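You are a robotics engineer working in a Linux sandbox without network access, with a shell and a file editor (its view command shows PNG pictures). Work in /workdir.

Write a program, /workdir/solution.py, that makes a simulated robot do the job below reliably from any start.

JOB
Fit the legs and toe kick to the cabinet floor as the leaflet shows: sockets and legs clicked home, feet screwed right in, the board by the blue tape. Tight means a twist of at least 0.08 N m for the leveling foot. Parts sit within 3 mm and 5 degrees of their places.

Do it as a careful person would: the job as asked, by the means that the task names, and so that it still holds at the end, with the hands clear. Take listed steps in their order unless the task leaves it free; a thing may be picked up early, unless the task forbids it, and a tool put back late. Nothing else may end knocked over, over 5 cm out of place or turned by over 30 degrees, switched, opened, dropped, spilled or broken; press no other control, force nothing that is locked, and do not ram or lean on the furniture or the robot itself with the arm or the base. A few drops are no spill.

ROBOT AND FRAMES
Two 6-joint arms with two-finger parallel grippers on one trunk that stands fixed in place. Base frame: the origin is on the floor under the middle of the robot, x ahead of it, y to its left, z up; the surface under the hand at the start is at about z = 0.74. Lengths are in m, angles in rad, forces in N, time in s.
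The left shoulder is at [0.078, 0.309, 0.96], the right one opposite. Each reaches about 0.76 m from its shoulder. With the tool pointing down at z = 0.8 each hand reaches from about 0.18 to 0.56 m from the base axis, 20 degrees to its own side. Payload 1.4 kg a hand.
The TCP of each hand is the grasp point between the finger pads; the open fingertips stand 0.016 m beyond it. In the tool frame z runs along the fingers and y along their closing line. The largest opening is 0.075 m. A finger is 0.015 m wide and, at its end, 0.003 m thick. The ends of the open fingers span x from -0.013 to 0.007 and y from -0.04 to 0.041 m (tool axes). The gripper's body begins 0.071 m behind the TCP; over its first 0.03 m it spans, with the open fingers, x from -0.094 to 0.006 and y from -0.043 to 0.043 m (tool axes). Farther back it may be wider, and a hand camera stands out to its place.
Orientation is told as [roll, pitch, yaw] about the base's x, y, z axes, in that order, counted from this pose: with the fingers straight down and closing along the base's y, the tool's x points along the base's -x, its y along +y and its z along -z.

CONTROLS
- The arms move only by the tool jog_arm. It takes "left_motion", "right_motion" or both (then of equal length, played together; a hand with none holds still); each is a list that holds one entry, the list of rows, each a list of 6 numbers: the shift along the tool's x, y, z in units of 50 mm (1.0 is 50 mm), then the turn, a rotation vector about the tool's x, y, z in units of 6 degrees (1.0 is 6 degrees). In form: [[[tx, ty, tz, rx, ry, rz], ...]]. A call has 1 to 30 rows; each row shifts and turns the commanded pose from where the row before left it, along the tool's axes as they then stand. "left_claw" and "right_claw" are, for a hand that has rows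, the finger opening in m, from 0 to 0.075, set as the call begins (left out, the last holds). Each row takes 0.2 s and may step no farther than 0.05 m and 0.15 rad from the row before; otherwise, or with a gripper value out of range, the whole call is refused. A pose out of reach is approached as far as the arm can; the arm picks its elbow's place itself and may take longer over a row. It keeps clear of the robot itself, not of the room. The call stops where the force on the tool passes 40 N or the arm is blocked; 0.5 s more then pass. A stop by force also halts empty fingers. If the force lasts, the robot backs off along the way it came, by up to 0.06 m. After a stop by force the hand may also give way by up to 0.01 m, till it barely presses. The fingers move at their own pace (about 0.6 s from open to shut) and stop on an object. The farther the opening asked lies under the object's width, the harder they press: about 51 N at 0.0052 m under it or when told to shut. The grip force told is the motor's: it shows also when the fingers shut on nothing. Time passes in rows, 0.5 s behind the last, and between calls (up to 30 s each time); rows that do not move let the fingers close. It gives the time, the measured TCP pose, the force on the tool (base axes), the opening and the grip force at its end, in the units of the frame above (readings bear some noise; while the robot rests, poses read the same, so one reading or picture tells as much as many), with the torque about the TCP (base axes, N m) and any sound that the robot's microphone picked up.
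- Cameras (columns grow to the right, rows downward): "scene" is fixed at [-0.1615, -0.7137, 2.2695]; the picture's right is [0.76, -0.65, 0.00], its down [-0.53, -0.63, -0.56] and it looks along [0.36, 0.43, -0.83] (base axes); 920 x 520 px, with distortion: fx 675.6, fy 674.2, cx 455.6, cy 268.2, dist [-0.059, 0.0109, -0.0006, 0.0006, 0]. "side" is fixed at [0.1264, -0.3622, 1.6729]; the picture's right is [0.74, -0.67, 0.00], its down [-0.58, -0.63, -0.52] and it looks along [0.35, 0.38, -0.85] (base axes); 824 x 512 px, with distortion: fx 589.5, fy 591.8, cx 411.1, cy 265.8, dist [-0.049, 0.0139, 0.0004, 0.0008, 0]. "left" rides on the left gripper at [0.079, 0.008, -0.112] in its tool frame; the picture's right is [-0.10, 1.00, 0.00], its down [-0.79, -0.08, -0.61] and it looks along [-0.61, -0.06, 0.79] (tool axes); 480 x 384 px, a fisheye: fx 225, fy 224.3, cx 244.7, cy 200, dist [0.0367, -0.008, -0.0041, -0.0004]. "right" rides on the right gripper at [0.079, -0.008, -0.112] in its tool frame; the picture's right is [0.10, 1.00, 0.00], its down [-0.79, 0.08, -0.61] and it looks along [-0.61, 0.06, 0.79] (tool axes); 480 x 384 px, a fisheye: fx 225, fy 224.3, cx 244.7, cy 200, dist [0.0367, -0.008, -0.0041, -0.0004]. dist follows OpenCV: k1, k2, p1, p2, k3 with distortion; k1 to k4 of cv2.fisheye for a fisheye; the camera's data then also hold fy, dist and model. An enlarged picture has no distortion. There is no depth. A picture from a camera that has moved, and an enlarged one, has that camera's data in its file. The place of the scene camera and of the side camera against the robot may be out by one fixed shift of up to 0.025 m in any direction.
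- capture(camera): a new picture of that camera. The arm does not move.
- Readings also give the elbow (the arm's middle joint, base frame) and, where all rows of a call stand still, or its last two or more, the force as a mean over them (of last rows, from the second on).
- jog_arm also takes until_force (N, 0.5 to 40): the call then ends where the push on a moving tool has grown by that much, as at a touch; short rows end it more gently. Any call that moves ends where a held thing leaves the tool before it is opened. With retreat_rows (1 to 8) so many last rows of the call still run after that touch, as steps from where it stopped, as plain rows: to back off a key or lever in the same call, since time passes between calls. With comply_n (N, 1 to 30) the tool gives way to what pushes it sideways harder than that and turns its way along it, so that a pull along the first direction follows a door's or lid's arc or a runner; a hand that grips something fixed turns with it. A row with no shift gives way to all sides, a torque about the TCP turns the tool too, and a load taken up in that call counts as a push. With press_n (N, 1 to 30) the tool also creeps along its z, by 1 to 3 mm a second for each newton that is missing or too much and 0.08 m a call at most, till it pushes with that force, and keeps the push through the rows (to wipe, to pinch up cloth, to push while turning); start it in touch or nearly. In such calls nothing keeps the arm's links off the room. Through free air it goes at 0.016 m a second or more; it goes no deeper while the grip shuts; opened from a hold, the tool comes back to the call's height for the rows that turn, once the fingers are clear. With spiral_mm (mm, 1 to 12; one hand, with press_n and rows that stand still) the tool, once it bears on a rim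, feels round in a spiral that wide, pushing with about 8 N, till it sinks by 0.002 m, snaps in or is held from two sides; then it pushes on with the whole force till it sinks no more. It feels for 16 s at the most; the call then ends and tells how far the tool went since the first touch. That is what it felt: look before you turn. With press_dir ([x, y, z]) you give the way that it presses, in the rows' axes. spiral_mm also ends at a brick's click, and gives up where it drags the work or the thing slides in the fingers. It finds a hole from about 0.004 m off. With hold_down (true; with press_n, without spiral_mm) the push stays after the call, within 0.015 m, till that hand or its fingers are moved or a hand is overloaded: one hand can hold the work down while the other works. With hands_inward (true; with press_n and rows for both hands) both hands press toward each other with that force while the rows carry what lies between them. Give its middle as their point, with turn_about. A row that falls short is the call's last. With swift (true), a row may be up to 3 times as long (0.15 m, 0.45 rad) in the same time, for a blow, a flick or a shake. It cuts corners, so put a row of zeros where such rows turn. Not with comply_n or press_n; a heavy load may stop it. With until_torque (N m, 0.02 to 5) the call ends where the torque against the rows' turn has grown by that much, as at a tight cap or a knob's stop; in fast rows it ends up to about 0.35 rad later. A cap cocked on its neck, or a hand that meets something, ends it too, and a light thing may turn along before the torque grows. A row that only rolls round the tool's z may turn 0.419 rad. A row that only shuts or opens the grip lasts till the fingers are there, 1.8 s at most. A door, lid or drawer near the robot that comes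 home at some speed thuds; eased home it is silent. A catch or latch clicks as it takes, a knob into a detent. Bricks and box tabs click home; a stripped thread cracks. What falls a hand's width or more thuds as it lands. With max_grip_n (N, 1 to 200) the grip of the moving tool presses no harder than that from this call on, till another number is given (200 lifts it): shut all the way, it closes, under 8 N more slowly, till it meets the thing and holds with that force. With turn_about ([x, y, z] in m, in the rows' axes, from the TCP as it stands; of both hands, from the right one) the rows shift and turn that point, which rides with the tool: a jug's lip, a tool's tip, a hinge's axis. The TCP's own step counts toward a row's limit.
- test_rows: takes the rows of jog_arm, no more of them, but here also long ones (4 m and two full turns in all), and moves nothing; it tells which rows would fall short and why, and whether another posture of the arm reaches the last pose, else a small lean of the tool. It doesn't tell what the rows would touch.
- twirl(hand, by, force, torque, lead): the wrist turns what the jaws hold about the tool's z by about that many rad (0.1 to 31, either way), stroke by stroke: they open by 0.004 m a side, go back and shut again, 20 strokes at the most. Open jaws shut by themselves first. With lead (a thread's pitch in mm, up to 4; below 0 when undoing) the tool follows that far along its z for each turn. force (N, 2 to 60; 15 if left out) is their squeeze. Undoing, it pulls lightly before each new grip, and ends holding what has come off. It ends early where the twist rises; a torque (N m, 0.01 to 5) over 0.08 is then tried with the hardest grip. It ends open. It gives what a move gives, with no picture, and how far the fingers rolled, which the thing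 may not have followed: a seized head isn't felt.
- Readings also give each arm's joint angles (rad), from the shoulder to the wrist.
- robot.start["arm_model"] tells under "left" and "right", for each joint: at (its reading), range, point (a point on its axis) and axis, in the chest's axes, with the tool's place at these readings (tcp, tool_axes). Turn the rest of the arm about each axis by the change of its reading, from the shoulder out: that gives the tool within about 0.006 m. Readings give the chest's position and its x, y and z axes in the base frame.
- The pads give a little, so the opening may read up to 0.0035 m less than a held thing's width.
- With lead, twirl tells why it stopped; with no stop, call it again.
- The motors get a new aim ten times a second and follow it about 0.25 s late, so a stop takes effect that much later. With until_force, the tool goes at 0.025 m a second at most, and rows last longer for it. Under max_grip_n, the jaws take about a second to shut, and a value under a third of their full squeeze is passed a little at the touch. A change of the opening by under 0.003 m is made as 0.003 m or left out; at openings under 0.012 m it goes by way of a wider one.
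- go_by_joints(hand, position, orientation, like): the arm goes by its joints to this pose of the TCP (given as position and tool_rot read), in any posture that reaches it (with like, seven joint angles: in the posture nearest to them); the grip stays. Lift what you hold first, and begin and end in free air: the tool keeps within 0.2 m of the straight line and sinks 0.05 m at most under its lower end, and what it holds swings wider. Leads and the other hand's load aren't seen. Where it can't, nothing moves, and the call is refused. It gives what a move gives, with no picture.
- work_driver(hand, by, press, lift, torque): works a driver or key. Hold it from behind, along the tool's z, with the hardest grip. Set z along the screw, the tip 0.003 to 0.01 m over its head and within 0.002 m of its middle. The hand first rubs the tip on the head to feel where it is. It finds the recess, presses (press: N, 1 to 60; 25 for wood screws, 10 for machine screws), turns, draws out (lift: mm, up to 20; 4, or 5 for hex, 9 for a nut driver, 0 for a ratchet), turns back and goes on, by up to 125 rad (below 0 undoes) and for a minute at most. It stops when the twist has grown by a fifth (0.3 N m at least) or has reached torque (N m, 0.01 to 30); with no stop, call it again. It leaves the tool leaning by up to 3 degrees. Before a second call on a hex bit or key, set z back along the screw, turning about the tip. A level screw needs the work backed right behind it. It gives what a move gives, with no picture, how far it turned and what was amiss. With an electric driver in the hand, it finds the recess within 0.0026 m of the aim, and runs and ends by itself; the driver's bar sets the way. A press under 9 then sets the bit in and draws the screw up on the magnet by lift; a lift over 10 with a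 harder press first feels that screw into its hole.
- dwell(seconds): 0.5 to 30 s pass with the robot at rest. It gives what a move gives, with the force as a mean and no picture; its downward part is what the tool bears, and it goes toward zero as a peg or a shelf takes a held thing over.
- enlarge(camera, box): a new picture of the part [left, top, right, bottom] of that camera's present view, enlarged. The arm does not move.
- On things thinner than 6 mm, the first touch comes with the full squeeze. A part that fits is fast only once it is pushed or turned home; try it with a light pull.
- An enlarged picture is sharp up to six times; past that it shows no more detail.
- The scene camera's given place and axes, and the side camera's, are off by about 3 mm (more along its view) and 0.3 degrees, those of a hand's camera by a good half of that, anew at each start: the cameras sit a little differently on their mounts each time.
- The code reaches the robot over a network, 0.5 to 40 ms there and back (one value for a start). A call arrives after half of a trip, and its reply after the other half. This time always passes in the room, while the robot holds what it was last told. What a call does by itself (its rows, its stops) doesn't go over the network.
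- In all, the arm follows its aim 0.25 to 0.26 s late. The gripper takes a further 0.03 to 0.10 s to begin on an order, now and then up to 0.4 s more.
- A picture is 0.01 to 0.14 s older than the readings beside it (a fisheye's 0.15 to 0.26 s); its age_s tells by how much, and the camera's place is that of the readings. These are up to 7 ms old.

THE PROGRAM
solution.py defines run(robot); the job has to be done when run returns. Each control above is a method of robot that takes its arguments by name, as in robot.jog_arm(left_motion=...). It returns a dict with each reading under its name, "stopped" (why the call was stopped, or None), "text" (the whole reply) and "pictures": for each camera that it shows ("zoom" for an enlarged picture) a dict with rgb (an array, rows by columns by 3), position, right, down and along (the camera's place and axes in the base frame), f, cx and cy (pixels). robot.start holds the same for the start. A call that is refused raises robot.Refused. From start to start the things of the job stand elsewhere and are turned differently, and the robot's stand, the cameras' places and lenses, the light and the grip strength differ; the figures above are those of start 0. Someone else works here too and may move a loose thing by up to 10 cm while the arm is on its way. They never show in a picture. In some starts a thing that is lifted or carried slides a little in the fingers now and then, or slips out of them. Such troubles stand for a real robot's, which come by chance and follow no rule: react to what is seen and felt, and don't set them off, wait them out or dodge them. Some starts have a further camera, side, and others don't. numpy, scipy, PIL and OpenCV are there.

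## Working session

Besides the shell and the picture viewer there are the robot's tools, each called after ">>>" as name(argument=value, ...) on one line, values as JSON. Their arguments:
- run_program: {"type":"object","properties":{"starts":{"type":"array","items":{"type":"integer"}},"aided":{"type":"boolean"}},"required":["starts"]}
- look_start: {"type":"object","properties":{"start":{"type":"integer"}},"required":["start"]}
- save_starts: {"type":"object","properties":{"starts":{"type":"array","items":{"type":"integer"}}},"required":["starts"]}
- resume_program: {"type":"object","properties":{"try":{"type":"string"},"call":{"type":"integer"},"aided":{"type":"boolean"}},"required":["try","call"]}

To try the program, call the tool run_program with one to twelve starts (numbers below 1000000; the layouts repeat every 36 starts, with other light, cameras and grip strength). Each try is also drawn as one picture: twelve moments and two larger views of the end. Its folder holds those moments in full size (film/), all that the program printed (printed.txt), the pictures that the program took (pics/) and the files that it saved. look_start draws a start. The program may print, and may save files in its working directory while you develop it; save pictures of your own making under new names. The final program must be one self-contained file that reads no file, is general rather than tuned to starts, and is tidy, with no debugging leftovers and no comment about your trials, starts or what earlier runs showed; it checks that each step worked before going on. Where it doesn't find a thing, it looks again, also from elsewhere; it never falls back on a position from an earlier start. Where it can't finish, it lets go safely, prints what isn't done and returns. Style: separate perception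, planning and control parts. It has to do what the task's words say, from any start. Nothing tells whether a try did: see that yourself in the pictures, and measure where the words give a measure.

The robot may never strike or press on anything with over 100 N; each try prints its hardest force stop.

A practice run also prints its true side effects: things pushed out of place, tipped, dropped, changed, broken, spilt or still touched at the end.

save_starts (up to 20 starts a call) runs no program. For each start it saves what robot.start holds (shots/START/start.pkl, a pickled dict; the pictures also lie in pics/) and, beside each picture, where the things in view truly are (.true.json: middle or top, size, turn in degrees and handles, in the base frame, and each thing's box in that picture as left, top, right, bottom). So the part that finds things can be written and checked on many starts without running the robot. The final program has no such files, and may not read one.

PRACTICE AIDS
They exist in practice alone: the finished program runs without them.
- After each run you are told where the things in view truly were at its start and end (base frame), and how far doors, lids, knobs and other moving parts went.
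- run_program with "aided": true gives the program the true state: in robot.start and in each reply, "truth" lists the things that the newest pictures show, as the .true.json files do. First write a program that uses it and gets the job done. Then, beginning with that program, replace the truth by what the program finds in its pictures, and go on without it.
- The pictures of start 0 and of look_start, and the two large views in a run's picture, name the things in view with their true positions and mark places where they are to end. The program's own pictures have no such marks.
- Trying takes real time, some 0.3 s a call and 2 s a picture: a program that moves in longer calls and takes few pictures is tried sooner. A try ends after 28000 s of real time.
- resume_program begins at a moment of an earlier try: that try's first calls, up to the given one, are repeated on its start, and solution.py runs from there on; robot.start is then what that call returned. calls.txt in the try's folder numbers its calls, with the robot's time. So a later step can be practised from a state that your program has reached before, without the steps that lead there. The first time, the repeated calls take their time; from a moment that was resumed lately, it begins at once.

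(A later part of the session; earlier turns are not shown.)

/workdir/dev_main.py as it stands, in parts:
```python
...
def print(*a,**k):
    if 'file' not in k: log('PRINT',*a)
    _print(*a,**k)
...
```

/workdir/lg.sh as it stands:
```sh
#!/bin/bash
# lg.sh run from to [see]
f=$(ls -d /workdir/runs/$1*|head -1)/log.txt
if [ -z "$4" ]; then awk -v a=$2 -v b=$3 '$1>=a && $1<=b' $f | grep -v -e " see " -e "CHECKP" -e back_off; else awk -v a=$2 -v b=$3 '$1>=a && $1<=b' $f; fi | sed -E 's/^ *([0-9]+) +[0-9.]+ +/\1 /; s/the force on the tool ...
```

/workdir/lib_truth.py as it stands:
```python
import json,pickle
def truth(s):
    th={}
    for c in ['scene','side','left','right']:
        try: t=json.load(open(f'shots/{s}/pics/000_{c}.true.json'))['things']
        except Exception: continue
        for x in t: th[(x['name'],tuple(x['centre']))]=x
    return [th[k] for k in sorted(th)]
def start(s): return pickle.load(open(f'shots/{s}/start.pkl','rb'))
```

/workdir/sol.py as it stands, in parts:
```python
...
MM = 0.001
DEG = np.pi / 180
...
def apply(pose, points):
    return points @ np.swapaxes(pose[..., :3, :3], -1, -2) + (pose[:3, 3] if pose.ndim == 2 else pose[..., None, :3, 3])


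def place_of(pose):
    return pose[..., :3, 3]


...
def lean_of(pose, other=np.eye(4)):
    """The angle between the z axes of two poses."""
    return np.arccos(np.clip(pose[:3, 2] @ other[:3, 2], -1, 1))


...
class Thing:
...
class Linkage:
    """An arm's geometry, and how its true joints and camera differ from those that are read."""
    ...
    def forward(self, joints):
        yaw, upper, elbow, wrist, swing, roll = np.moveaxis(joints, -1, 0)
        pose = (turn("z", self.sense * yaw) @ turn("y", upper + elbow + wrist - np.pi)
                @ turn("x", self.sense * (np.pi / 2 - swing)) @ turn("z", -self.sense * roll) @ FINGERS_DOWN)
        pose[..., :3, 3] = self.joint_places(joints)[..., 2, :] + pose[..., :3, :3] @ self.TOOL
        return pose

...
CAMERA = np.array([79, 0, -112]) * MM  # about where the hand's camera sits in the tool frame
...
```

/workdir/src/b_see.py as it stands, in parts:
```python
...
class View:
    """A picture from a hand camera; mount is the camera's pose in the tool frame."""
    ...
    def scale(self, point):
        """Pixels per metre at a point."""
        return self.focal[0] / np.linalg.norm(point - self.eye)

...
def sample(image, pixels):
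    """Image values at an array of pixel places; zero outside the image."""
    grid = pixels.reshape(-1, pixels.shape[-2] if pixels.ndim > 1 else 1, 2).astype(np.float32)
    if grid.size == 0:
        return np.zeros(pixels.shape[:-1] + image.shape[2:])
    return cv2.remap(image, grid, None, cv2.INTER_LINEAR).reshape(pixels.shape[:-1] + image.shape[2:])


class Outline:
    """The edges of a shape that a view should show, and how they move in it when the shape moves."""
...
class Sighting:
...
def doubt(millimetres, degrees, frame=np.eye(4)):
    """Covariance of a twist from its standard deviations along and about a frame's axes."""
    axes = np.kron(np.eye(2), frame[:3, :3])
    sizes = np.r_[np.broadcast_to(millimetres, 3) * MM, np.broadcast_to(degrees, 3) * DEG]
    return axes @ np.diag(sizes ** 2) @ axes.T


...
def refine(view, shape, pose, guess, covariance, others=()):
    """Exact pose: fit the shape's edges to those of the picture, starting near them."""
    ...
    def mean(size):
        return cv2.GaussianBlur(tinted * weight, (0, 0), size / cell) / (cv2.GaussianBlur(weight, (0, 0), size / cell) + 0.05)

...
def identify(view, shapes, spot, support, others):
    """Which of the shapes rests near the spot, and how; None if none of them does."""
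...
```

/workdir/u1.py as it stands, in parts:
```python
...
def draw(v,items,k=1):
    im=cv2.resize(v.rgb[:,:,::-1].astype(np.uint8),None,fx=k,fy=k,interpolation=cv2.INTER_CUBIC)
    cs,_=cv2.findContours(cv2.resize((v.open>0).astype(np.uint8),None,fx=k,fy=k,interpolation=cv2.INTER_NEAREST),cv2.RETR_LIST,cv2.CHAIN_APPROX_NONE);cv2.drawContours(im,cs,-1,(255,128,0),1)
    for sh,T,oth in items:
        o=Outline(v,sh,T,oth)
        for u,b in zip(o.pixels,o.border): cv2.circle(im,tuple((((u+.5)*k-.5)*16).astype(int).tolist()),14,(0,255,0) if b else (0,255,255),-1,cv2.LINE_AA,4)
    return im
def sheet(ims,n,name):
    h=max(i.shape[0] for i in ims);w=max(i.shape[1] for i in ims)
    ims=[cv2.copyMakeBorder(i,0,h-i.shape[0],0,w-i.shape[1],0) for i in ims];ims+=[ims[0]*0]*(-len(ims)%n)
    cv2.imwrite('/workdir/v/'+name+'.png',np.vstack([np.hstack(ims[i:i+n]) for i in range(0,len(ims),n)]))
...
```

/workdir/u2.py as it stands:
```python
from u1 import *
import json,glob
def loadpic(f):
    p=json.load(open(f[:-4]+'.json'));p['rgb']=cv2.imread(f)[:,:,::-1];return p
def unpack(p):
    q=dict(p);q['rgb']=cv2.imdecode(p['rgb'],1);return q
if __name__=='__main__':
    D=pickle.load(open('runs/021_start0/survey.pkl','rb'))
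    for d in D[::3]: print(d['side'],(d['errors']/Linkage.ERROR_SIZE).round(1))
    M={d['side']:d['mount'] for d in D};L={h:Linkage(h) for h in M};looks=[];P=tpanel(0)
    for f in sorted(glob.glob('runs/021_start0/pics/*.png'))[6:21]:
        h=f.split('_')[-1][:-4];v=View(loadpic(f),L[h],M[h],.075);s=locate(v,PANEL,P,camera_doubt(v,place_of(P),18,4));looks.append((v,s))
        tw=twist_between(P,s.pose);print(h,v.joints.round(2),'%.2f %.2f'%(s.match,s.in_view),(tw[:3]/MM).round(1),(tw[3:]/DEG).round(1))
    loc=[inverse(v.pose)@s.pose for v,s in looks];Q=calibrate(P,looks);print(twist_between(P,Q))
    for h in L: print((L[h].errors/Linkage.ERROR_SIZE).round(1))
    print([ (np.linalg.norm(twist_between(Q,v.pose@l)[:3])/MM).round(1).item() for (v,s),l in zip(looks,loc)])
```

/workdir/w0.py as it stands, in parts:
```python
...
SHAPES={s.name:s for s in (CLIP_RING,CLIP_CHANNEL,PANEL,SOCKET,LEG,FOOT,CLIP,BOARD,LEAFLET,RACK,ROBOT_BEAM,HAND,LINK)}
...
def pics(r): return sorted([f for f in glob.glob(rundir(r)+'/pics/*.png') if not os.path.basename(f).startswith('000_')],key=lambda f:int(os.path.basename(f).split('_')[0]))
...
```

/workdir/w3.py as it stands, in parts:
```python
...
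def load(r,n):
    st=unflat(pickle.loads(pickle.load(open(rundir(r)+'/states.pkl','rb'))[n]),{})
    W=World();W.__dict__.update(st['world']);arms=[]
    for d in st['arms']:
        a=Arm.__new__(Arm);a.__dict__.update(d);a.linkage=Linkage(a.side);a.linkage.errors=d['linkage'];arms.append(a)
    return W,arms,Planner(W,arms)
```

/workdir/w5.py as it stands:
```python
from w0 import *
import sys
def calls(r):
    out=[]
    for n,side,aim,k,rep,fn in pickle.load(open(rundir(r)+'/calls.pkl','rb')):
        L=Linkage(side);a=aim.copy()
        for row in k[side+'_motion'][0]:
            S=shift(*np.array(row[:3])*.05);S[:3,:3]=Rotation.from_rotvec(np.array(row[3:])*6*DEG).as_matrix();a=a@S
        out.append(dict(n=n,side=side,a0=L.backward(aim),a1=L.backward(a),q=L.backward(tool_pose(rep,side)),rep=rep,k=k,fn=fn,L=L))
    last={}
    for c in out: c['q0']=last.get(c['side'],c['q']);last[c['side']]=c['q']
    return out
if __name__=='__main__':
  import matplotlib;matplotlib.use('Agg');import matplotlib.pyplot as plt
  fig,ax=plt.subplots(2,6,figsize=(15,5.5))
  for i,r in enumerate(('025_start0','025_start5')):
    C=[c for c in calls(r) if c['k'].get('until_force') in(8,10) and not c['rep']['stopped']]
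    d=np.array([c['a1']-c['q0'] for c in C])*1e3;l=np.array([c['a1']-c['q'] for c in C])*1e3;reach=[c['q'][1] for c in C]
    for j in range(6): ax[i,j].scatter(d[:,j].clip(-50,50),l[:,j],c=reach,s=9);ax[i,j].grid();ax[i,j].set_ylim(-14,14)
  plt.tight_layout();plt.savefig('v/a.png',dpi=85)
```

```bash
cd /workdir && ls runs/030_start37; tail -3 runs/030_start37/calls.txt | cut -c1-400; cat > x7.py <<'E'
from w5 import *
import glob,os
# all travel calls with large residual lag, with geometry of camera vs shoulder
rows=[]
for d in sorted(glob.glob('runs/*/calls.pkl')):
    r=os.path.basename(os.path.dirname(d))
    for c in calls(r):
        if c['fn']!='travel' or c['rep']['stopped']: continue
        L=c['L'];A=L.forward(c['a1']);Q=L.forward(c['q'])
        lag=np.linalg.norm(place_of(A)-place_of(Q))*1e3
        cam=lambda T:apply(T,CAMERA)-L.base
        rows.append((lag,r,c['n'],c['side'],cam(A)*1e3,cam(Q)*1e3,(place_of(A)-L.base)*1e3,c['a1'],len(c['k'][c['side']+'_motion'][0])))
print(len(rows))
rows.sort(key=lambda r:np.linalg.norm(r[4]))
for r in rows[:14]: print('%.1f'%r[0],r[1:4],r[4].round(0),'%.0f'%np.linalg.norm(r[4]),r[5].round(0),'%.0f'%np.linalg.norm(r[5]),r[6].round(0),r[8])
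rows.sort(key=lambda r:-r[0])
print()
for r in rows[:14]: print('%.1f'%r[0],r[1:4],r[4].round(0),'%.0f'%np.linalg.norm(r[4]),r[5].round(0),'%.0f'%np.linalg.norm(r[5]),r[6].round(0),r[8])
E
python x7.py
```

```text
calls.pkl
calls.txt
film
film.png
log.txt
pics
printed.txt
rec.pkl
solution.py
states.pkl
views.pkl
10 18.7 s jog_arm
11 18.7 s capture
12 21.9 s jog_arm
1459
19.0 ('030_start53', 24, 'left') [ 74. -36.   3.] 83 [ 76. -35.  23.] 87 [174.  40. -52.] 17
1.2 ('030_start25', 12, 'left') [ 76. -57.   7.] 95 [ 75. -55.   7.] 93 [195.  -9. -40.] 18
1.0 ('026_start25', 12, 'left') [ 76. -58.   7.] 95 [ 75. -57.   7.] 95 [195.  -9. -40.] 18
0.5 ('027_start25', 12, 'left') [ 76. -58.   7.] 96 [ 75. -57.   7.] 95 [195.  -9. -40.] 18
0.8 ('029_start25', 12, 'left') [ 76. -58.   7.] 96 [ 75. -57.   7.] 95 [196.  -9. -40.] 18
2.5 ('029_start4', 477, 'left') [ 66. -52.  54.] 100 [ 66. -52.  53.] 100 [175.   3.  -8.] 9
45.0 ('030_start37', 12, 'left') [ 88. -48. -32.] 105 [ 84. -18.  26.] 89 [206.   9. -71.] 17
0.7 ('030_start38', 12, 'left') [ 61. -87. -31.] 111 [ 60. -86. -31.] 110 [193. -87. -68.] 17
0.8 ('030_start47', 12, 'left') [ 80.  76. -28.] 114 [ 80.  78. -28.] 115 [209.  83. -74.] 12
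0.5 ('027_start4', 12, 'left') [ 96.  52. -32.] 114 [ 96.  52. -32.] 114 [224.  22. -73.] 12
0.6 ('030_start42', 20, 'left') [105.  41.  42.] 120 [105.  41.  43.] 121 [207.  93. -33.] 7
1.2 ('029_start3', 12, 'left') [117.  16. -30.] 122 [117.  17. -28.] 121 [228. -58. -61.] 12
0.8 ('029_start4', 12, 'left') [ 97. -72. -33.] 125 [ 97. -72. -33.] 125 [222. -34. -73.] 15
1.0 ('026_start4', 12, 'left') [ 97. -72. -33.] 125 [ 97. -71. -33.] 125 [222. -34. -73.] 15

45.0 ('030_start37', 12, 'left') [ 88. -48. -32.] 105 [ 84. -18.  26.] 89 [206.   9. -71.] 17
19.0 ('030_start53', 24, 'left') [ 74. -36.   3.] 83 [ 76. -35.  23.] 87 [174.  40. -52.] 17
15.6 ('027_start25', 522, 'left') [225.  44. -78.] 242 [219.  34. -80.] 236 [358.  74. -67.] 7
14.3 ('027_start25', 451, 'left') [237. 164.  -3.] 288 [235. 164.  12.] 287 [ 274.   94. -114.] 5
13.6 ('027_start25', 450, 'left') [237. 142.  35.] 279 [239. 142.  50.] 282 [265.  73. -81.] 30
12.4 ('029_start3', 1299, 'left') [ 421. -146.   21.] 446 [ 428. -149.   22.] 454 [ 433. -241.  -77.] 10
11.2 ('027_start25', 449, 'left') [198.  49.  26.] 206 [199.  50.  36.] 208 [ 168.   37. -108.] 30
9.7 ('027_start25', 439, 'left') [356.   8.  35.] 358 [354.   5.  37.] 356 [354.  59. -92.] 7
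9.6 ('027_start25', 415, 'left') [113. -41. 179.] 215 [125. -39. 187.] 229 [212. -71.  89.] 21
8.9 ('029_start0', 779, 'right') [  76. -119.  147.] 204 [  81. -125.  146.] 209 [ 132. -206.   58.] 27
8.6 ('029_start0', 253, 'right') [258. 408. -36.] 485 [257. 407. -28.] 482 [ 317.  364. -152.] 19
8.5 ('027_start5', 253, 'right') [  76. -119.  147.] 204 [  72. -119.  141.] 198 [ 132. -206.   58.] 4
8.3 ('027_start5', 252, 'right') [ 115. -120.  126.] 209 [ 112. -121.  120.] 204 [ 188. -202.   43.] 30
8.0 ('029_start5', 1151, 'left') [386. 236. -63.] 457 [391. 233. -65.] 460 [ 492.  272. -142.] 11
```

```bash
cd /workdir && cat > x8.py <<'E'
from w0 import *
from lib_truth import truth
import sys
NM={'leg socket':'socket','cabinet leg':'leg','leveling foot':'foot','toe kick clip':'clip'}
def feats(v,sh,pose,others):
    o=Outline(v,sh,pose,others)
    px,ac=o.pixels[o.border],o.normals[o.border]*2*MM*v.scale(place_of(pose))
    inner,outer=sample(v.log,px-ac),sample(v.log,px+ac)
    c=(inner-outer)@sh.tint
    s=refine(v,sh,pose,pose,doubt(1,1),others)
    return s.match,s.detail,s.in_view,np.median(c),np.percentile(c,25),np.median((outer-inner).mean(1)),np.std(inner.mean(1))
out=[]
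for d in sorted(glob.glob('runs/030*/rec.pkl')):
    r=d.split('/')[1];s=int(r.split('start')[1]);T=[t for t in truth(s%36) if t['name'] in NM]
    R=pickle.load(open(d,'rb'));P=pics(r);ok=bad=miss=0
    for x in R:
        if x['found']:
            n,p=x['found'];sh=SHAPES[n];m=apply(p,sh.middle)
            t=min(T,key=lambda t:np.linalg.norm(t['centre']-m));e=np.linalg.norm(t['centre']-m)
            good=NM[t['name']]==n and e<.02 and min(abs(lean_of(p)/DEG-t['tilt']),abs(180-lean_of(p)/DEG-t['tilt']) if n=='leg' else 99)<15
            L=Linkage(x['side']);L.errors=x['errors'];v=View(loadpic(P[x['pic']-1]),L,x['mount'],x['width'])
            f=feats(v,sh,p,[Thing(SHAPES[a],b) for a,b in x['others']]);out.append((n,good,f))
            ok+=good;bad+=not good
            if not good: print(r,'#%d'%x['pic'],n,(m*1e3).round(0),'lean %.0f'%(lean_of(p)/DEG),'near',t['name'],t['tilt'],'%.0f'%(e*1e3),np.round(f,2))
        else:
            t=min(T,key=lambda t:np.linalg.norm((t['centre']-x['spot'])[:2]))
            if np.linalg.norm((t['centre']-x['spot'])[:2])<.025 and NM[t['name']] in x['shapes'] and all(np.linalg.norm(apply(b,SHAPES[a].middle)-t['centre'])>.02 for a,b in x['others']):
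                miss+=1;print(r,'  miss #%d'%x['pic'],t['name'],t['tilt'])
    print(r,len(R),'ok',ok,'bad',bad,'miss',miss)
for n in NM.values():
    F=np.array([f for a,g,f in out if a==n and g]);print(n,len(F),np.percentile(F,[0,5,50,100],axis=0).round(2),sep='\n')
E
OMP_NUM_THREADS=1 python x8.py
```

```text
030_start25 #23 socket [288. 495. 763.] lean 1 near leg socket 0 22 [0.75 0.75 1.   0.76 0.63 0.63 0.23]
030_start25 #24 socket [202. 494. 763.] lean 1 near leg socket 0 22 [0.77 0.77 1.   0.74 0.54 0.62 0.18]
030_start25 #25 leg [287. 602. 781.] lean 1 near cabinet leg 0 22 [0.88 0.83 1.   0.72 0.44 0.6  0.16]
030_start25 #26 socket [373. 496. 763.] lean 1 near leg socket 0 22 [0.93 0.93 1.   0.68 0.58 0.57 0.21]
030_start25 #27 leg [349. 622. 756.] lean 90 near cabinet leg 90 22 [0.86 0.86 0.88 0.87 0.68 0.72 0.29]
030_start25 #28 socket [459. 497. 762.] lean 1 near leg socket 0 22 [0.93 0.86 1.   0.69 0.57 0.57 0.23]
030_start25 #29 leg [203. 576. 756.] lean 90 near cabinet leg 90 21 [0.82 0.82 1.   0.64 0.39 0.53 0.16]
030_start25   miss #30 cabinet leg 0
030_start25   miss #39 leveling foot 0
030_start25 #64 foot [491. 677. 758.] lean 61 near cabinet leg 90 128 [ 0.63  0.59  1.    4.38  0.43 -0.22  0.14]
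030_start25 #66 socket [289. 496. 762.] lean 1 near leg socket 0 21 [0.82 0.82 1.   0.68 0.59 0.57 0.27]
030_start25 #67 socket [203. 496. 763.] lean 1 near leg socket 0 22 [0.76 0.76 1.   0.53 0.45 0.44 0.22]
030_start25 #68 socket [374. 497. 762.] lean 1 near leg socket 0 21 [0.84 0.83 1.   0.7  0.52 0.58 0.28]
030_start25 #69 leg [289. 603. 778.] lean 2 near cabinet leg 0 21 [0.65 0.59 1.   0.76 0.2  0.63 0.27]
030_start25 #70 socket [460. 498. 762.] lean 1 near leg socket 0 21 [0.94 0.91 0.66 0.89 0.76 0.74 0.25]
030_start25 #71 leg [533. 575. 756.] lean 89 near cabinet leg 90 20 [0.92 0.82 0.8  0.54 0.35 0.45 0.39]
030_start25 #72 leg [202. 578. 757.] lean 90 near cabinet leg 90 23 [0.84 0.84 1.   0.82 0.6  0.68 0.24]
030_start25 #73 leg [351. 622. 757.] lean 90 near cabinet leg 90 21 [0.79 0.76 0.85 0.73 0.64 0.61 0.36]
030_start25 #74 leg [482. 672. 757.] lean 90 near cabinet leg 90 128 [0.67 0.61 1.   0.39 0.17 0.32 0.11]
030_start25 #78 foot [295. 677. 759.] lean 52 near cabinet leg 0 87 [ 0.62  0.58  1.    3.47 -0.   -0.04  0.14]
030_start25 #92 foot [561. 779. 762.] lean 64 near cabinet leg 90 217 [0.63 0.6  1.   3.19 0.04 0.28 0.15]
030_start25 #93 foot [559. 678. 757.] lean 65 near cabinet leg 90 115 [ 0.66  0.62  1.    4.66  2.08 -0.08  0.15]
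030_start25 #122 clip [ 276. -195.  758.] lean 1 near toe kick clip 0 25 [0.68 0.62 1.   1.45 0.9  0.28 0.47]
030_start25 98 ok 11 bad 21 miss 2
030_start37 0 ok 0 bad 0 miss 0
030_start38   miss #27 leg socket 32
030_start38 #31 leg [407. 306. 755.] lean 90 near leg socket 0 48 [0.57 0.4  0.64 0.7  0.04 0.58 0.16]
030_start38 #66 foot [528. 471. 759.] lean 64 near cabinet leg 90 75 [ 0.76  0.72  0.78  1.38  0.96 -0.63  0.07]
030_start38 #80 foot [574. 515. 758.] lean 62 near cabinet leg 90 67 [ 0.62  0.59  0.97  4.62  1.23 -0.14  0.15]
030_start38 #84 foot [575. 559. 756.] lean 62 near cabinet leg 90 108 [ 0.55  0.52  0.66  5.15  0.02 -0.13  0.17]
030_start38 90 ok 27 bad 4 miss 1
030_start42   miss #37 leveling foot 0
030_start42 #43 clip [ 302. -192.  755.] lean 1 near toe kick clip 0 21 [0.85 0.85 1.   1.69 1.02 0.4  0.38]
030_start42 #65 foot [484. 660. 758.] lean 60 near cabinet leg 90 104 [ 0.61  0.58  1.    4.5   0.06 -0.13  0.15]
030_start42 #83 foot [203. 444. 760.] lean 0 near leg socket 0 21 [0.62 0.43 0.65 1.8  1.47 0.52 0.22]
030_start42 #84 foot [299. 452. 760.] lean 60 near leg socket 0 17 [0.58 0.44 0.64 1.65 1.11 0.64 0.4 ]
030_start42 #99 foot [552. 741. 762.] lean 63 near cabinet leg 90 194 [0.59 0.56 1.   3.16 0.04 0.27 0.15]
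030_start42 #100 foot [548. 621. 757.] lean 64 near cabinet leg 90 86 [ 0.62  0.59  1.    4.65  1.38 -0.13  0.15]
030_start42 #109 foot [341. 507. 759.] lean 63 near cabinet leg 90 18 [0.58 0.55 0.66 1.37 0.07 0.37 0.28]
030_start42   miss #122 leveling foot 0
030_start42 #130 clip [ 429. -298.  758.] lean 0 near toe kick clip 0 25 [0.6  0.58 0.96 1.4  1.28 0.32 0.21]
030_start42   miss #131 toe kick clip 0
030_start42 #134 leg [ 375. -404.  755.] lean 92 near leveling foot 0 127 [0.58 0.58 1.   0.83 0.02 0.69 0.42]
030_start42 114 ok 24 bad 9 miss 3
030_start44 #28 leg [663. 493. 757.] lean 90 near cabinet leg 0 45 [0.83 0.76 0.6  1.38 1.06 1.15 0.23]
030_start44 #48 leg [666. 491. 754.] lean 90 near cabinet leg 0 49 [0.75 0.68 0.69 1.1  1.01 0.92 0.25]
030_start44 #66 leg [637. 327. 756.] lean 90 near leg socket 0 126 [0.65 0.65 0.55 0.88 0.52 0.73 0.17]
030_start44 #80 leg [ 505. -441.  758.] lean 90 near toe kick clip 0 145 [0.74 0.74 0.58 1.46 0.76 1.22 0.33]
030_start44 75 ok 27 bad 4 miss 0
030_start46 #65 foot [366. 293. 760.] lean 0 near leg socket 0 9 [0.58 0.51 0.92 1.88 1.54 0.57 0.42]
030_start46 #68 foot [460. 289. 761.] lean 60 near leg socket 0 3 [0.64 0.55 0.88 1.76 1.47 0.62 0.5 ]
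030_start46 #84 clip [987. 424. 767.] lean 1 near cabinet leg 0 343 [0.64 0.47 0.86 0.58 0.12 0.44 0.08]
030_start46 #112 foot [ 557. -593.  758.] lean 62 near leveling foot 0 193 [0.67 0.66 1.   1.8  0.07 0.61 0.33]
030_start46 90 ok 27 bad 4 miss 0
030_start47 #33 leg [616. 627. 754.] lean 91 near cabinet leg 90 22 [0.98 0.98 0.59 0.8  0.64 0.67 0.3 ]
030_start47   miss #39 leveling foot 0
030_start47 #58 foot [419. 722. 756.] lean 53 near cabinet leg 90 113 [ 0.61  0.58  1.    4.58  0.09 -0.16  0.18]
030_start47 #73 foot [573. 802. 762.] lean 60 near cabinet leg 90 188 [0.65 0.62 1.   3.27 0.07 0.29 0.16]
030_start47 #75 foot [572. 727. 757.] lean 61 near cabinet leg 90 114 [ 0.63  0.59  1.    5.21  0.08 -0.11  0.17]
030_start47 #77 foot [538. 544. 759.] lean 0 near leg socket 0 12 [0.58 0.51 0.62 1.82 1.63 0.51 0.25]
030_start47 #90 foot [ 470. -203.  760.] lean 1 near leveling foot 0 25 [ 0.73  0.73  0.88  1.1   0.89 -0.08  0.35]
030_start47 #91 foot [251.  -5. 761.] lean 1 near leveling foot 0 22 [ 0.77  0.77  1.    0.76  0.43 -0.16  0.18]
030_start47 #93 foot [ 632. -115.  760.] lean 0 near leveling foot 0 23 [ 0.77  0.77  1.    1.14  0.91 -0.11  0.32]
030_start47   miss #94 leveling foot 0
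030_start47   miss #110 leveling foot 0
030_start47   miss #115 leveling foot 0
030_start47 89 ok 21 bad 8 miss 4
030_start51 #48 foot [ 569. -428.  758.] lean 62 near toe kick clip 0 173 [0.61 0.61 1.   1.45 0.09 0.43 0.3 ]
030_start51 #63 foot [499. 617. 758.] lean 53 near cabinet leg 0 118 [ 0.61  0.57  1.    3.92  0.01 -0.11  0.14]
030_start51 #69 foot [673. 573. 758.] lean 64 near cabinet leg 90 74 [ 0.75  0.71  0.79  1.34  0.9  -0.66  0.05]
030_start51 #86 foot [661. 708. 758.] lean 60 near cabinet leg 90 206 [0.59 0.56 0.89 3.25 0.06 0.29 0.12]
030_start51 #90 foot [656. 613. 757.] lean 61 near cabinet leg 90 110 [ 0.61  0.57  0.72  5.27 -0.   -0.13  0.17]
030_start51 106 ok 26 bad 5 miss 0
030_start53 0 ok 0 bad 0 miss 0
030_start57 #23 socket [481. 327. 760.] lean 0 near leg socket 0 25 [0.74 0.74 1.   0.57 0.45 0.47 0.3 ]
030_start57 #24 socket [396. 381. 760.] lean 32 near leg socket 0 26 [0.55 0.47 1.   0.57 0.36 0.48 0.17]
030_start57 #25 socket [563. 365. 759.] lean 32 near leg socket 32 28 [0.9  0.81 1.   0.89 0.63 0.74 0.26]
030_start57 #26 leg [479. 391. 779.] lean 0 near cabinet leg 0 28 [0.99 0.9  1.   0.68 0.5  0.57 0.18]
030_start57 #27 socket [651. 322. 760.] lean 0 near leg socket 0 29 [0.88 0.85 0.67 0.96 0.59 0.8  0.17]
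030_start57 #28 leg [652. 425. 754.] lean 90 near cabinet leg 90 32 [0.93 0.89 1.   0.89 0.7  0.74 0.19]
030_start57 #29 leg [419. 458. 754.] lean 90 near cabinet leg 90 29 [0.83 0.81 1.   0.84 0.69 0.7  0.15]
030_start57 #31 leg [514. 457. 754.] lean 90 near cabinet leg 90 31 [0.85 0.83 1.   0.84 0.7  0.7  0.24]
030_start57   miss #39 leveling foot 0
030_start57 #68 foot [483. 337. 757.] lean 60 near leg socket 0 26 [0.58 0.58 0.59 1.44 0.47 0.49 0.45]
030_start57 #69 foot [474. 330. 760.] lean 0 near leg socket 0 18 [0.66 0.57 1.   1.68 1.29 0.52 0.41]
030_start57 #72 foot [393. 383. 758.] lean 0 near leg socket 0 23 [0.55 0.41 0.82 1.69 1.21 0.47 0.15]
030_start57   miss #101 leveling foot 0
030_start57 #122 foot [486. 331. 762.] lean 60 near leg socket 0 29 [0.62 0.62 0.72 1.82 1.47 0.57 0.4 ]
030_start57 #136 foot [619. 228. 777.] lean 59 near leg socket 0 111 [0.62 0.59 1.   0.76 0.06 0.37 0.16]
030_start57 #139 clip [709. 250. 755.] lean 1 near leg socket 0 120 [0.58 0.49 0.76 0.55 0.01 0.6  0.41]
030_start57 #142 leg [479. 394. 779.] lean 0 near cabinet leg 0 27 [0.9  0.81 0.85 0.68 0.54 0.57 0.16]
030_start57 #143 leg [651. 429. 755.] lean 90 near cabinet leg 90 29 [0.9  0.87 1.   0.92 0.63 0.77 0.2 ]
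030_start57   miss #157 leg socket 0
030_start57   miss #158 leg socket 32
030_start57 #164 foot [666. 324. 759.] lean 60 near leg socket 0 41 [0.69 0.56 1.   1.51 1.09 0.59 0.5 ]
030_start57 #165 foot [566. 369. 757.] lean 0 near leg socket 32 30 [0.56 0.44 1.   1.59 0.75 0.58 0.48]
030_start57 #166 foot [615. 509. 759.] lean 57 near cabinet leg 90 68 [ 0.62  0.59  1.    3.85  0.02 -0.01  0.13]
030_start57 179 ok 9 bad 19 miss 4
030_start63 #94 foot [ 558. -564.  759.] lean 62 near toe kick clip 0 155 [0.61 0.6  1.   1.21 0.04 0.2  0.28]
030_start63 77 ok 25 bad 1 miss 0
030_start64 #43 clip [ 722. -255.  753.] lean 1 near toe kick clip 0 28 [0.92 0.89 1.   1.62 1.31 0.58 0.34]
030_start64 #71 clip [ 762. -168.  753.] lean 0 near toe kick clip 0 23 [0.94 0.88 1.   1.71 1.35 0.61 0.35]
030_start64 #107 foot [587. 559. 758.] lean 56 near cabinet leg 0 95 [ 0.63  0.59  1.    3.86  0.03 -0.02  0.13]
030_start64 #121 clip [862. 625. 758.] lean 179 near cabinet leg 90 211 [0.59 0.34 0.85 0.64 0.28 0.34 0.11]
030_start64 #146 clip [ 720. -258.  752.] lean 1 near toe kick clip 0 31 [0.98 0.93 0.94 1.75 1.43 0.64 0.3 ]
030_start64 #156 clip [ 764. -167.  754.] lean 0 near toe kick clip 0 21 [0.87 0.82 1.   1.59 1.3  0.56 0.36]
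030_start64 #159 clip [ 726. -248.  754.] lean 179 near toe kick clip 0 20 [0.69 0.64 0.55 1.58 1.12 0.49 0.33]
030_start64   miss #160 toe kick clip 0
030_start64 127 ok 24 bad 7 miss 1
socket
62
[[0.76 0.72 0.6  0.52 0.28 0.43 0.08]
 [0.79 0.75 0.77 0.54 0.32 0.45 0.11]
 [0.9  0.88 1.   0.75 0.61 0.62 0.19]
 [0.98 0.96 1.   1.04 0.9  0.87 0.43]]
leg
62
[[0.63 0.59 0.59 0.58 0.21 0.49 0.12]
 [0.68 0.64 0.77 0.71 0.33 0.59 0.14]
 [0.87 0.83 1.   0.84 0.63 0.7  0.22]
 [1.   0.99 1.   1.27 1.14 1.06 0.35]]
foot
69
[[ 0.58  0.56  0.67  0.43  0.11 -0.36  0.06]
 [ 0.64  0.64  0.96  0.7   0.41 -0.26  0.16]
 [ 0.76  0.76  1.    1.08  0.85 -0.14  0.23]
 [ 0.94  0.91  1.    1.41  1.19  0.12  0.48]]
clip
28
[[ 0.67  0.64  0.56  0.79  0.6  -0.    0.19]
 [ 0.69  0.68  0.66  1.02  0.75  0.03  0.21]
 [ 0.83  0.81  1.    1.42  1.08  0.28  0.31]
 [ 0.98  0.9   1.    1.63  1.39  0.63  0.46]]
```

```bash
cd /workdir && cat > x9.py <<'E'
from w0 import *
import sys
ims=[]
for r,k in eval(sys.argv[1]):
    r='030_start%d'%r;x=[x for x in pickle.load(open('runs/'+r+'/rec.pkl','rb')) if x['pic']==k][0]
    L=Linkage(x['side']);L.errors=x['errors'];v=View(loadpic(pics(r)[k-1]),L,x['mount'],x['width'])
    O=[Thing(SHAPES[a],b) for a,b in x['others']]
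    im=draw(v,[(SHAPES[x['found'][0]],x['found'][1],O)] if x['found'] else [],300/v.size[1]);cv2.putText(im,r[9:]+'#%d'%k,(5,20),0,.6,(0,0,255),2);ims.append(im)
sheet(ims,4,'a')
E
OMP_NUM_THREADS=1 python x9.py "[(44,28),(44,66),(44,80),(25,30),(25,39),(42,37),(38,27),(38,31),(57,24),(57,39),(38,66),(25,93)]"
```

```text
(no output)
```

View /workdir/v/a.png

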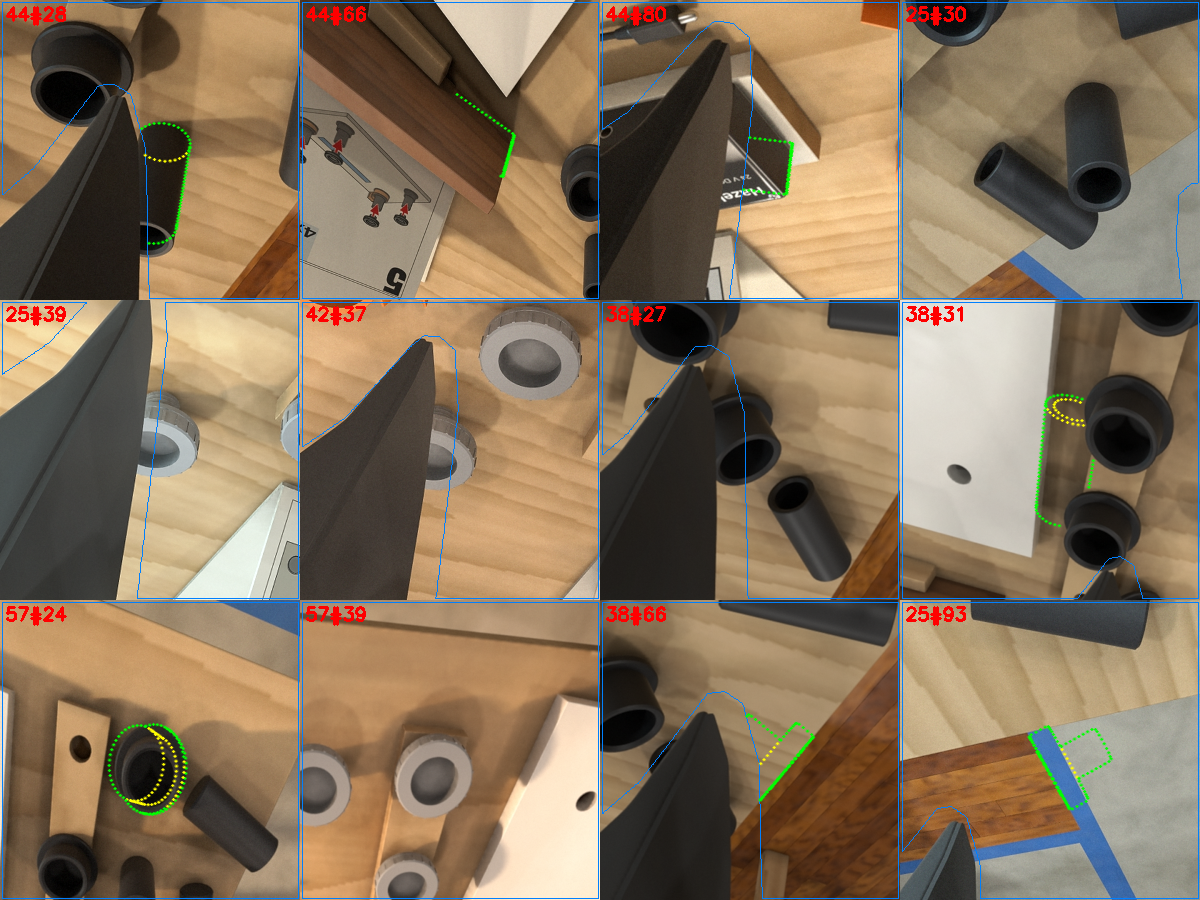

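```bash
cd /workdir && cat > x10.py <<'E'
from w0 import *
import sys,w0
G=identify.__globals__
_r=G['refine']
def refine2(v,sh,p,g,c,o=()):
    s=_r(v,sh,p,g,c,o)
    ol=Outline(v,sh,s.pose,o);px,ac=ol.pixels[ol.border],ol.normals[ol.border]*2*MM*v.scale(place_of(s.pose))
    inner,outer=sample(v.log,px-ac),sample(v.log,px+ac);c=(inner-outer)@sh.tint
    print('   ',sh.name,'lean%.0f'%(lean_of(s.pose)/DEG),(apply(s.pose,sh.middle)*1e3).round(0),np.round([s.match,s.detail,s.in_view,np.median(c),np.percentile(c,25),np.median((outer-inner).mean(1))],2));return s
G['refine']=refine2
for r,k in eval(sys.argv[1]):
    r='030_start%d'%r;x=[x for x in pickle.load(open('runs/'+r+'/rec.pkl','rb')) if x['pic']==k][0]
    L=Linkage(x['side']);L.errors=x['errors'];v=View(loadpic(pics(r)[k-1]),L,x['mount'],x['width'])
    print(r,k,(x['spot']*1e3).round(0),(L.errors/Linkage.ERROR_SIZE).round(1))
    t=identify(v,[SHAPES[n] for n in x['shapes']],x['spot'],x['support'],[Thing(SHAPES[a],b) for a,b in x['others']])
E
OMP_NUM_THREADS=1 python x10.py "[(57,24),(57,39),(25,30),(47,110)]"; ./lg.sh 030_start57 0 45 1 | cut -c1-90 | head -30
```

```text
030_start57 24 [397. 381. 762.] [ 1.7 -0.1 -0.  -1.8  0.  -0.4  0.2 -0.1 -0.9  0.1  0.8 -0.2  0.7 -0.4 -0.2 -0.6 -0.1]
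    socket lean32 [396. 381. 761.] [0.46 0.42 1.   0.63 0.32 0.52]
    socket lean32 [396. 381. 760.] [0.59 0.52 1.   0.57 0.36 0.48]
    leg lean1 [389. 379. 778.] [0.49 0.46 1.   0.39 0.12 0.32]
    leg lean92 [401. 387. 755.] [0.34 0.34 1.   0.27 0.07 0.22]
    leg lean92 [401. 387. 755.] [0.37 0.37 1.   0.26 0.07 0.21]
030_start57 39 [ 380. -207.  762.] [-2.6  0.6 -0.9  0.4 -0.4  0.7 -0.1 -0.4  0.9 -0.1 -1.  -0.4  0.7  1.2 -0.5 -0.8 -0.1]
    foot lean0 [ 377. -208.  760.] [ 0.55  0.55  1.    0.61  0.27 -0.45]
    foot lean60 [ 386. -200.  761.] [ 0.32  0.27  1.    0.49  0.19 -0.27]
    foot lean60 [ 383. -198.  760.] [ 0.34  0.24  1.    0.6   0.22 -0.17]
    foot lean179 [ 387. -203.  760.] [ 0.28  0.19  1.    0.   -0.17 -0.22]
030_start25 30 [319. 602. 762.] [-0.4 -0.4  0.3  1.4  0.3  0.7  0.   0.2  0.4 -0.8 -1.5 -0.5 -0.1  0.1 -0.  -0.5 -0. ]
    socket lean0 [354. 608. 762.] [0.09 0.09 0.35 0.06 0.02 0.05]
    socket lean32 [340. 601. 762.] [0.2  0.2  0.45 0.09 0.02 0.07]
    socket lean32 [347. 602. 762.] [0.12 0.12 0.61 0.18 0.08 0.15]
    socket lean103 [324. 601. 766.] [ 0.09  0.09  0.37  0.01 -0.02  0.01]
    socket lean103 [353. 603. 766.] [0.01 0.01 0.46 0.04 0.01 0.04]
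    socket lean180 [353. 604. 762.] [0.06 0.06 0.37 0.05 0.02 0.04]
    leg lean0 [290. 606. 779.] [ 0.    0.    0.   -0.01 -0.02 -0.01]
2 find_panel
5 see #3 panel m1.00 d1.00 v0.98 [26.9 -6.1 -29.0][1.5 6.3 -4.9]
5 see #3 panel m1.00 d1.00 v0.98 [33.1 -6.0 -29.4][1.9 6.0 7.0]
5 see #3 panel m1.00 d1.00 v0.98 [32.8 -24.2 -28.8][1.1 6.4 -12.8]
5 see #3 panel m1.00 d1.00 v0.98 [33.5 -11.7 -29.9][2.2 5.8 18.8]
7 see #4 panel m1.00 d1.00 v0.98 [0.1 -2.4 0.5][-0.2 0.1 -0.1]
9 see #5 panel m0.92 d0.92 v0.75 [4.2 -1.3 1.8][-0.1 -0.1 0.0]
11 see #6 panel m0.98 d0.98 v0.83 [-0.8 -1.0 0.5][0.2 0.0 -0.3]
13 see #7 panel m1.00 d1.00 v1.00 [2.3 0.2 -0.6][0.3 -0.1 0.2]
15 see #8 panel m0.95 d0.95 v0.70 [-0.0 -0.9 0.8][-0.0 0.0 -0.3]
17 see #9 panel m0.89 d0.89 v0.74 [1.3 -0.2 1.6][-0.4 -0.0 0.1]
19 see #10 panel m0.95 d0.95 v0.77 [0.3 -0.2 -0.1][-0.1 0.0 -0.2]
21 see #11 panel m1.00 d1.00 v0.73 [-1.0 1.5 -0.2][0.0 0.1 -0.0]
24 see #12 panel m1.00 d1.00 v0.94 [-21.6 -3.4 3.6][-1.6 -1.7 2.3]
26 see #13 panel m0.98 d0.98 v0.76 [-0.3 2.8 -1.2][0.3 -0.5 0.3]
28 see #14 panel m1.00 d1.00 v0.81 [-2.8 1.5 0.0][0.4 0.2 -0.0]
30 see #15 panel m0.90 d0.90 v0.94 [-3.4 -4.2 2.0][0.1 -0.1 -0.0]
32 see #16 panel m0.96 d0.96 v0.82 [-2.3 1.6 -1.0][0.1 0.2 0.2]
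34 see #17 panel m0.93 d0.93 v0.52 [-0.3 2.4 3.8][0.3 -0.1 0.2]
36 see #18 panel m0.95 d0.95 v0.70 [-2.5 1.7 -0.8][-0.0 0.1 0.2]
38 see #19 panel m0.95 d0.95 v0.89 [-1.6 -0.6 -2.5][-0.4 0.2 -0.1]
38 find_board
41 see #20 board m0.87 d0.87 v1.00 [0.3 11.7 0.9][-0.1 -0.1 4.4]
43 see #21 leaflet m0.42 d0.42 v0.74 [-2.0 13.9 1.0][-0.1 -2.9 -1.6]
43 see #21 leaflet m0.41 d0.41 v0.74 [-0.9 53.7 1.2][-0.1 -2.8 -1.5]
43 see #21 leaflet m0.42 d0.42 v0.74 [0.3 93.6 1.4][-0.1 -2.8 -1.4]
43 see #21 leaflet m0.21 d0.21 v0.92 [53.5 -38.2 0.7][0.1 0.2 0.4]
43 see #21 leaflet m0.20 d0.20 v0.90 [82.8 -16.6 1.5][0.1 1.0 1.5]
43 see #21 leaflet m0.25 d0.25 v0.96 [44.9 -39.1 1.3][-0.0 0.3 -2.8]Traceback (most recent call last):
  File "/workdir/x10.py", line 15, in <module>
    t=identify(v,[SHAPES[n] for n in x['shapes']],x['spot'],x['support'],[Thing(SHAPES[a],b) for a,b in x['others']])
  File "/workdir/sol.py", line 737, in identify
    sighting = refine(view, shape, pose, guess, camera_doubt(view, spot, 3, 0.6) + doubt((6, 6, 1), (2, 2, 10)), others)
  File "/workdir/x10.py", line 8, in refine2
    inner,outer=sample(v.log,px-ac),sample(v.log,px+ac);c=(inner-outer)@sh.tint
                ~~~~~~^^^^^^^^^^^^^
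  File "/workdir/sol.py", line 514, in sample
    grid = pixels.reshape(-1, pixels.shape[-2] if pixels.ndim > 1 else 1, 2).astype(np.float32)
           ~~~~~~~~~~~~~~^^^^^^^^^^^^^^^^^^^^^^^^^^^^^^^^^^^^^^^^^^^^^^^^^^^
ValueError: cannot reshape array of size 0 into shape (0,2)
```

```bash
cd /workdir && grep -n "tint" src/*.py | cut -c1-170
```

```text
src/a_base.py:191:    tint weighs the logarithms of red, green and blue so that the thing stands out from what is
src/a_base.py:195:    def __init__(self, name, solids, tint=(0, 0, 0), marks=(), spacing=3.0, flat=False, tilts=(0,)):
src/a_base.py:197:        self.tint, self.tilts, self.spacing = np.array(tint, np.float32), np.array(tilts) * DEG, spacing
src/a_base.py:235:CLIP_RING, CLIP_CHANNEL = Shape("ring", CLIP.solids[:1], CLIP.tint), Shape("channel", CLIP.solids[1:], CLIP.tint)
src/b_see.py:80:    def shows(self, points, others=(), tint=None):
src/b_see.py:81:        """Which points are in the picture, not hidden by the hand or the others, and not seen against that tint."""
src/b_see.py:87:                seen &= entry > (9.0 if np.array_equal(thing.shape.tint, tint) else 0.985)
src/b_see.py:113:        seen &= view.shows(apply(pose, edges[:, :3]), others, shape.tint)
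src/b_see.py:172:    tinted = view.log @ shape.tint
src/b_see.py:181:        image = cv2.blur(tinted, (2 * int(0.7 * reach) + 1,) * 2)
src/b_see.py:202:    contrast = np.where(outline.border[:, None], -change @ outline.shape.tint, 1.2 * np.linalg.norm(change, axis=2))
src/b_see.py:296:    tinted, shown = from_above(view, view.log @ shape.tint, xs, ys, height)
src/b_see.py:300:        return cv2.GaussianBlur(tinted * weight, (0, 0), size / cell) / (cv2.GaussianBlur(weight, (0, 0), size / cell) + 0.05)
src/b_see.py:333:    return np.median((inner - outer) @ shape.tint) > 0.35 and (shape is not FOOT or darker < 0.65)
```

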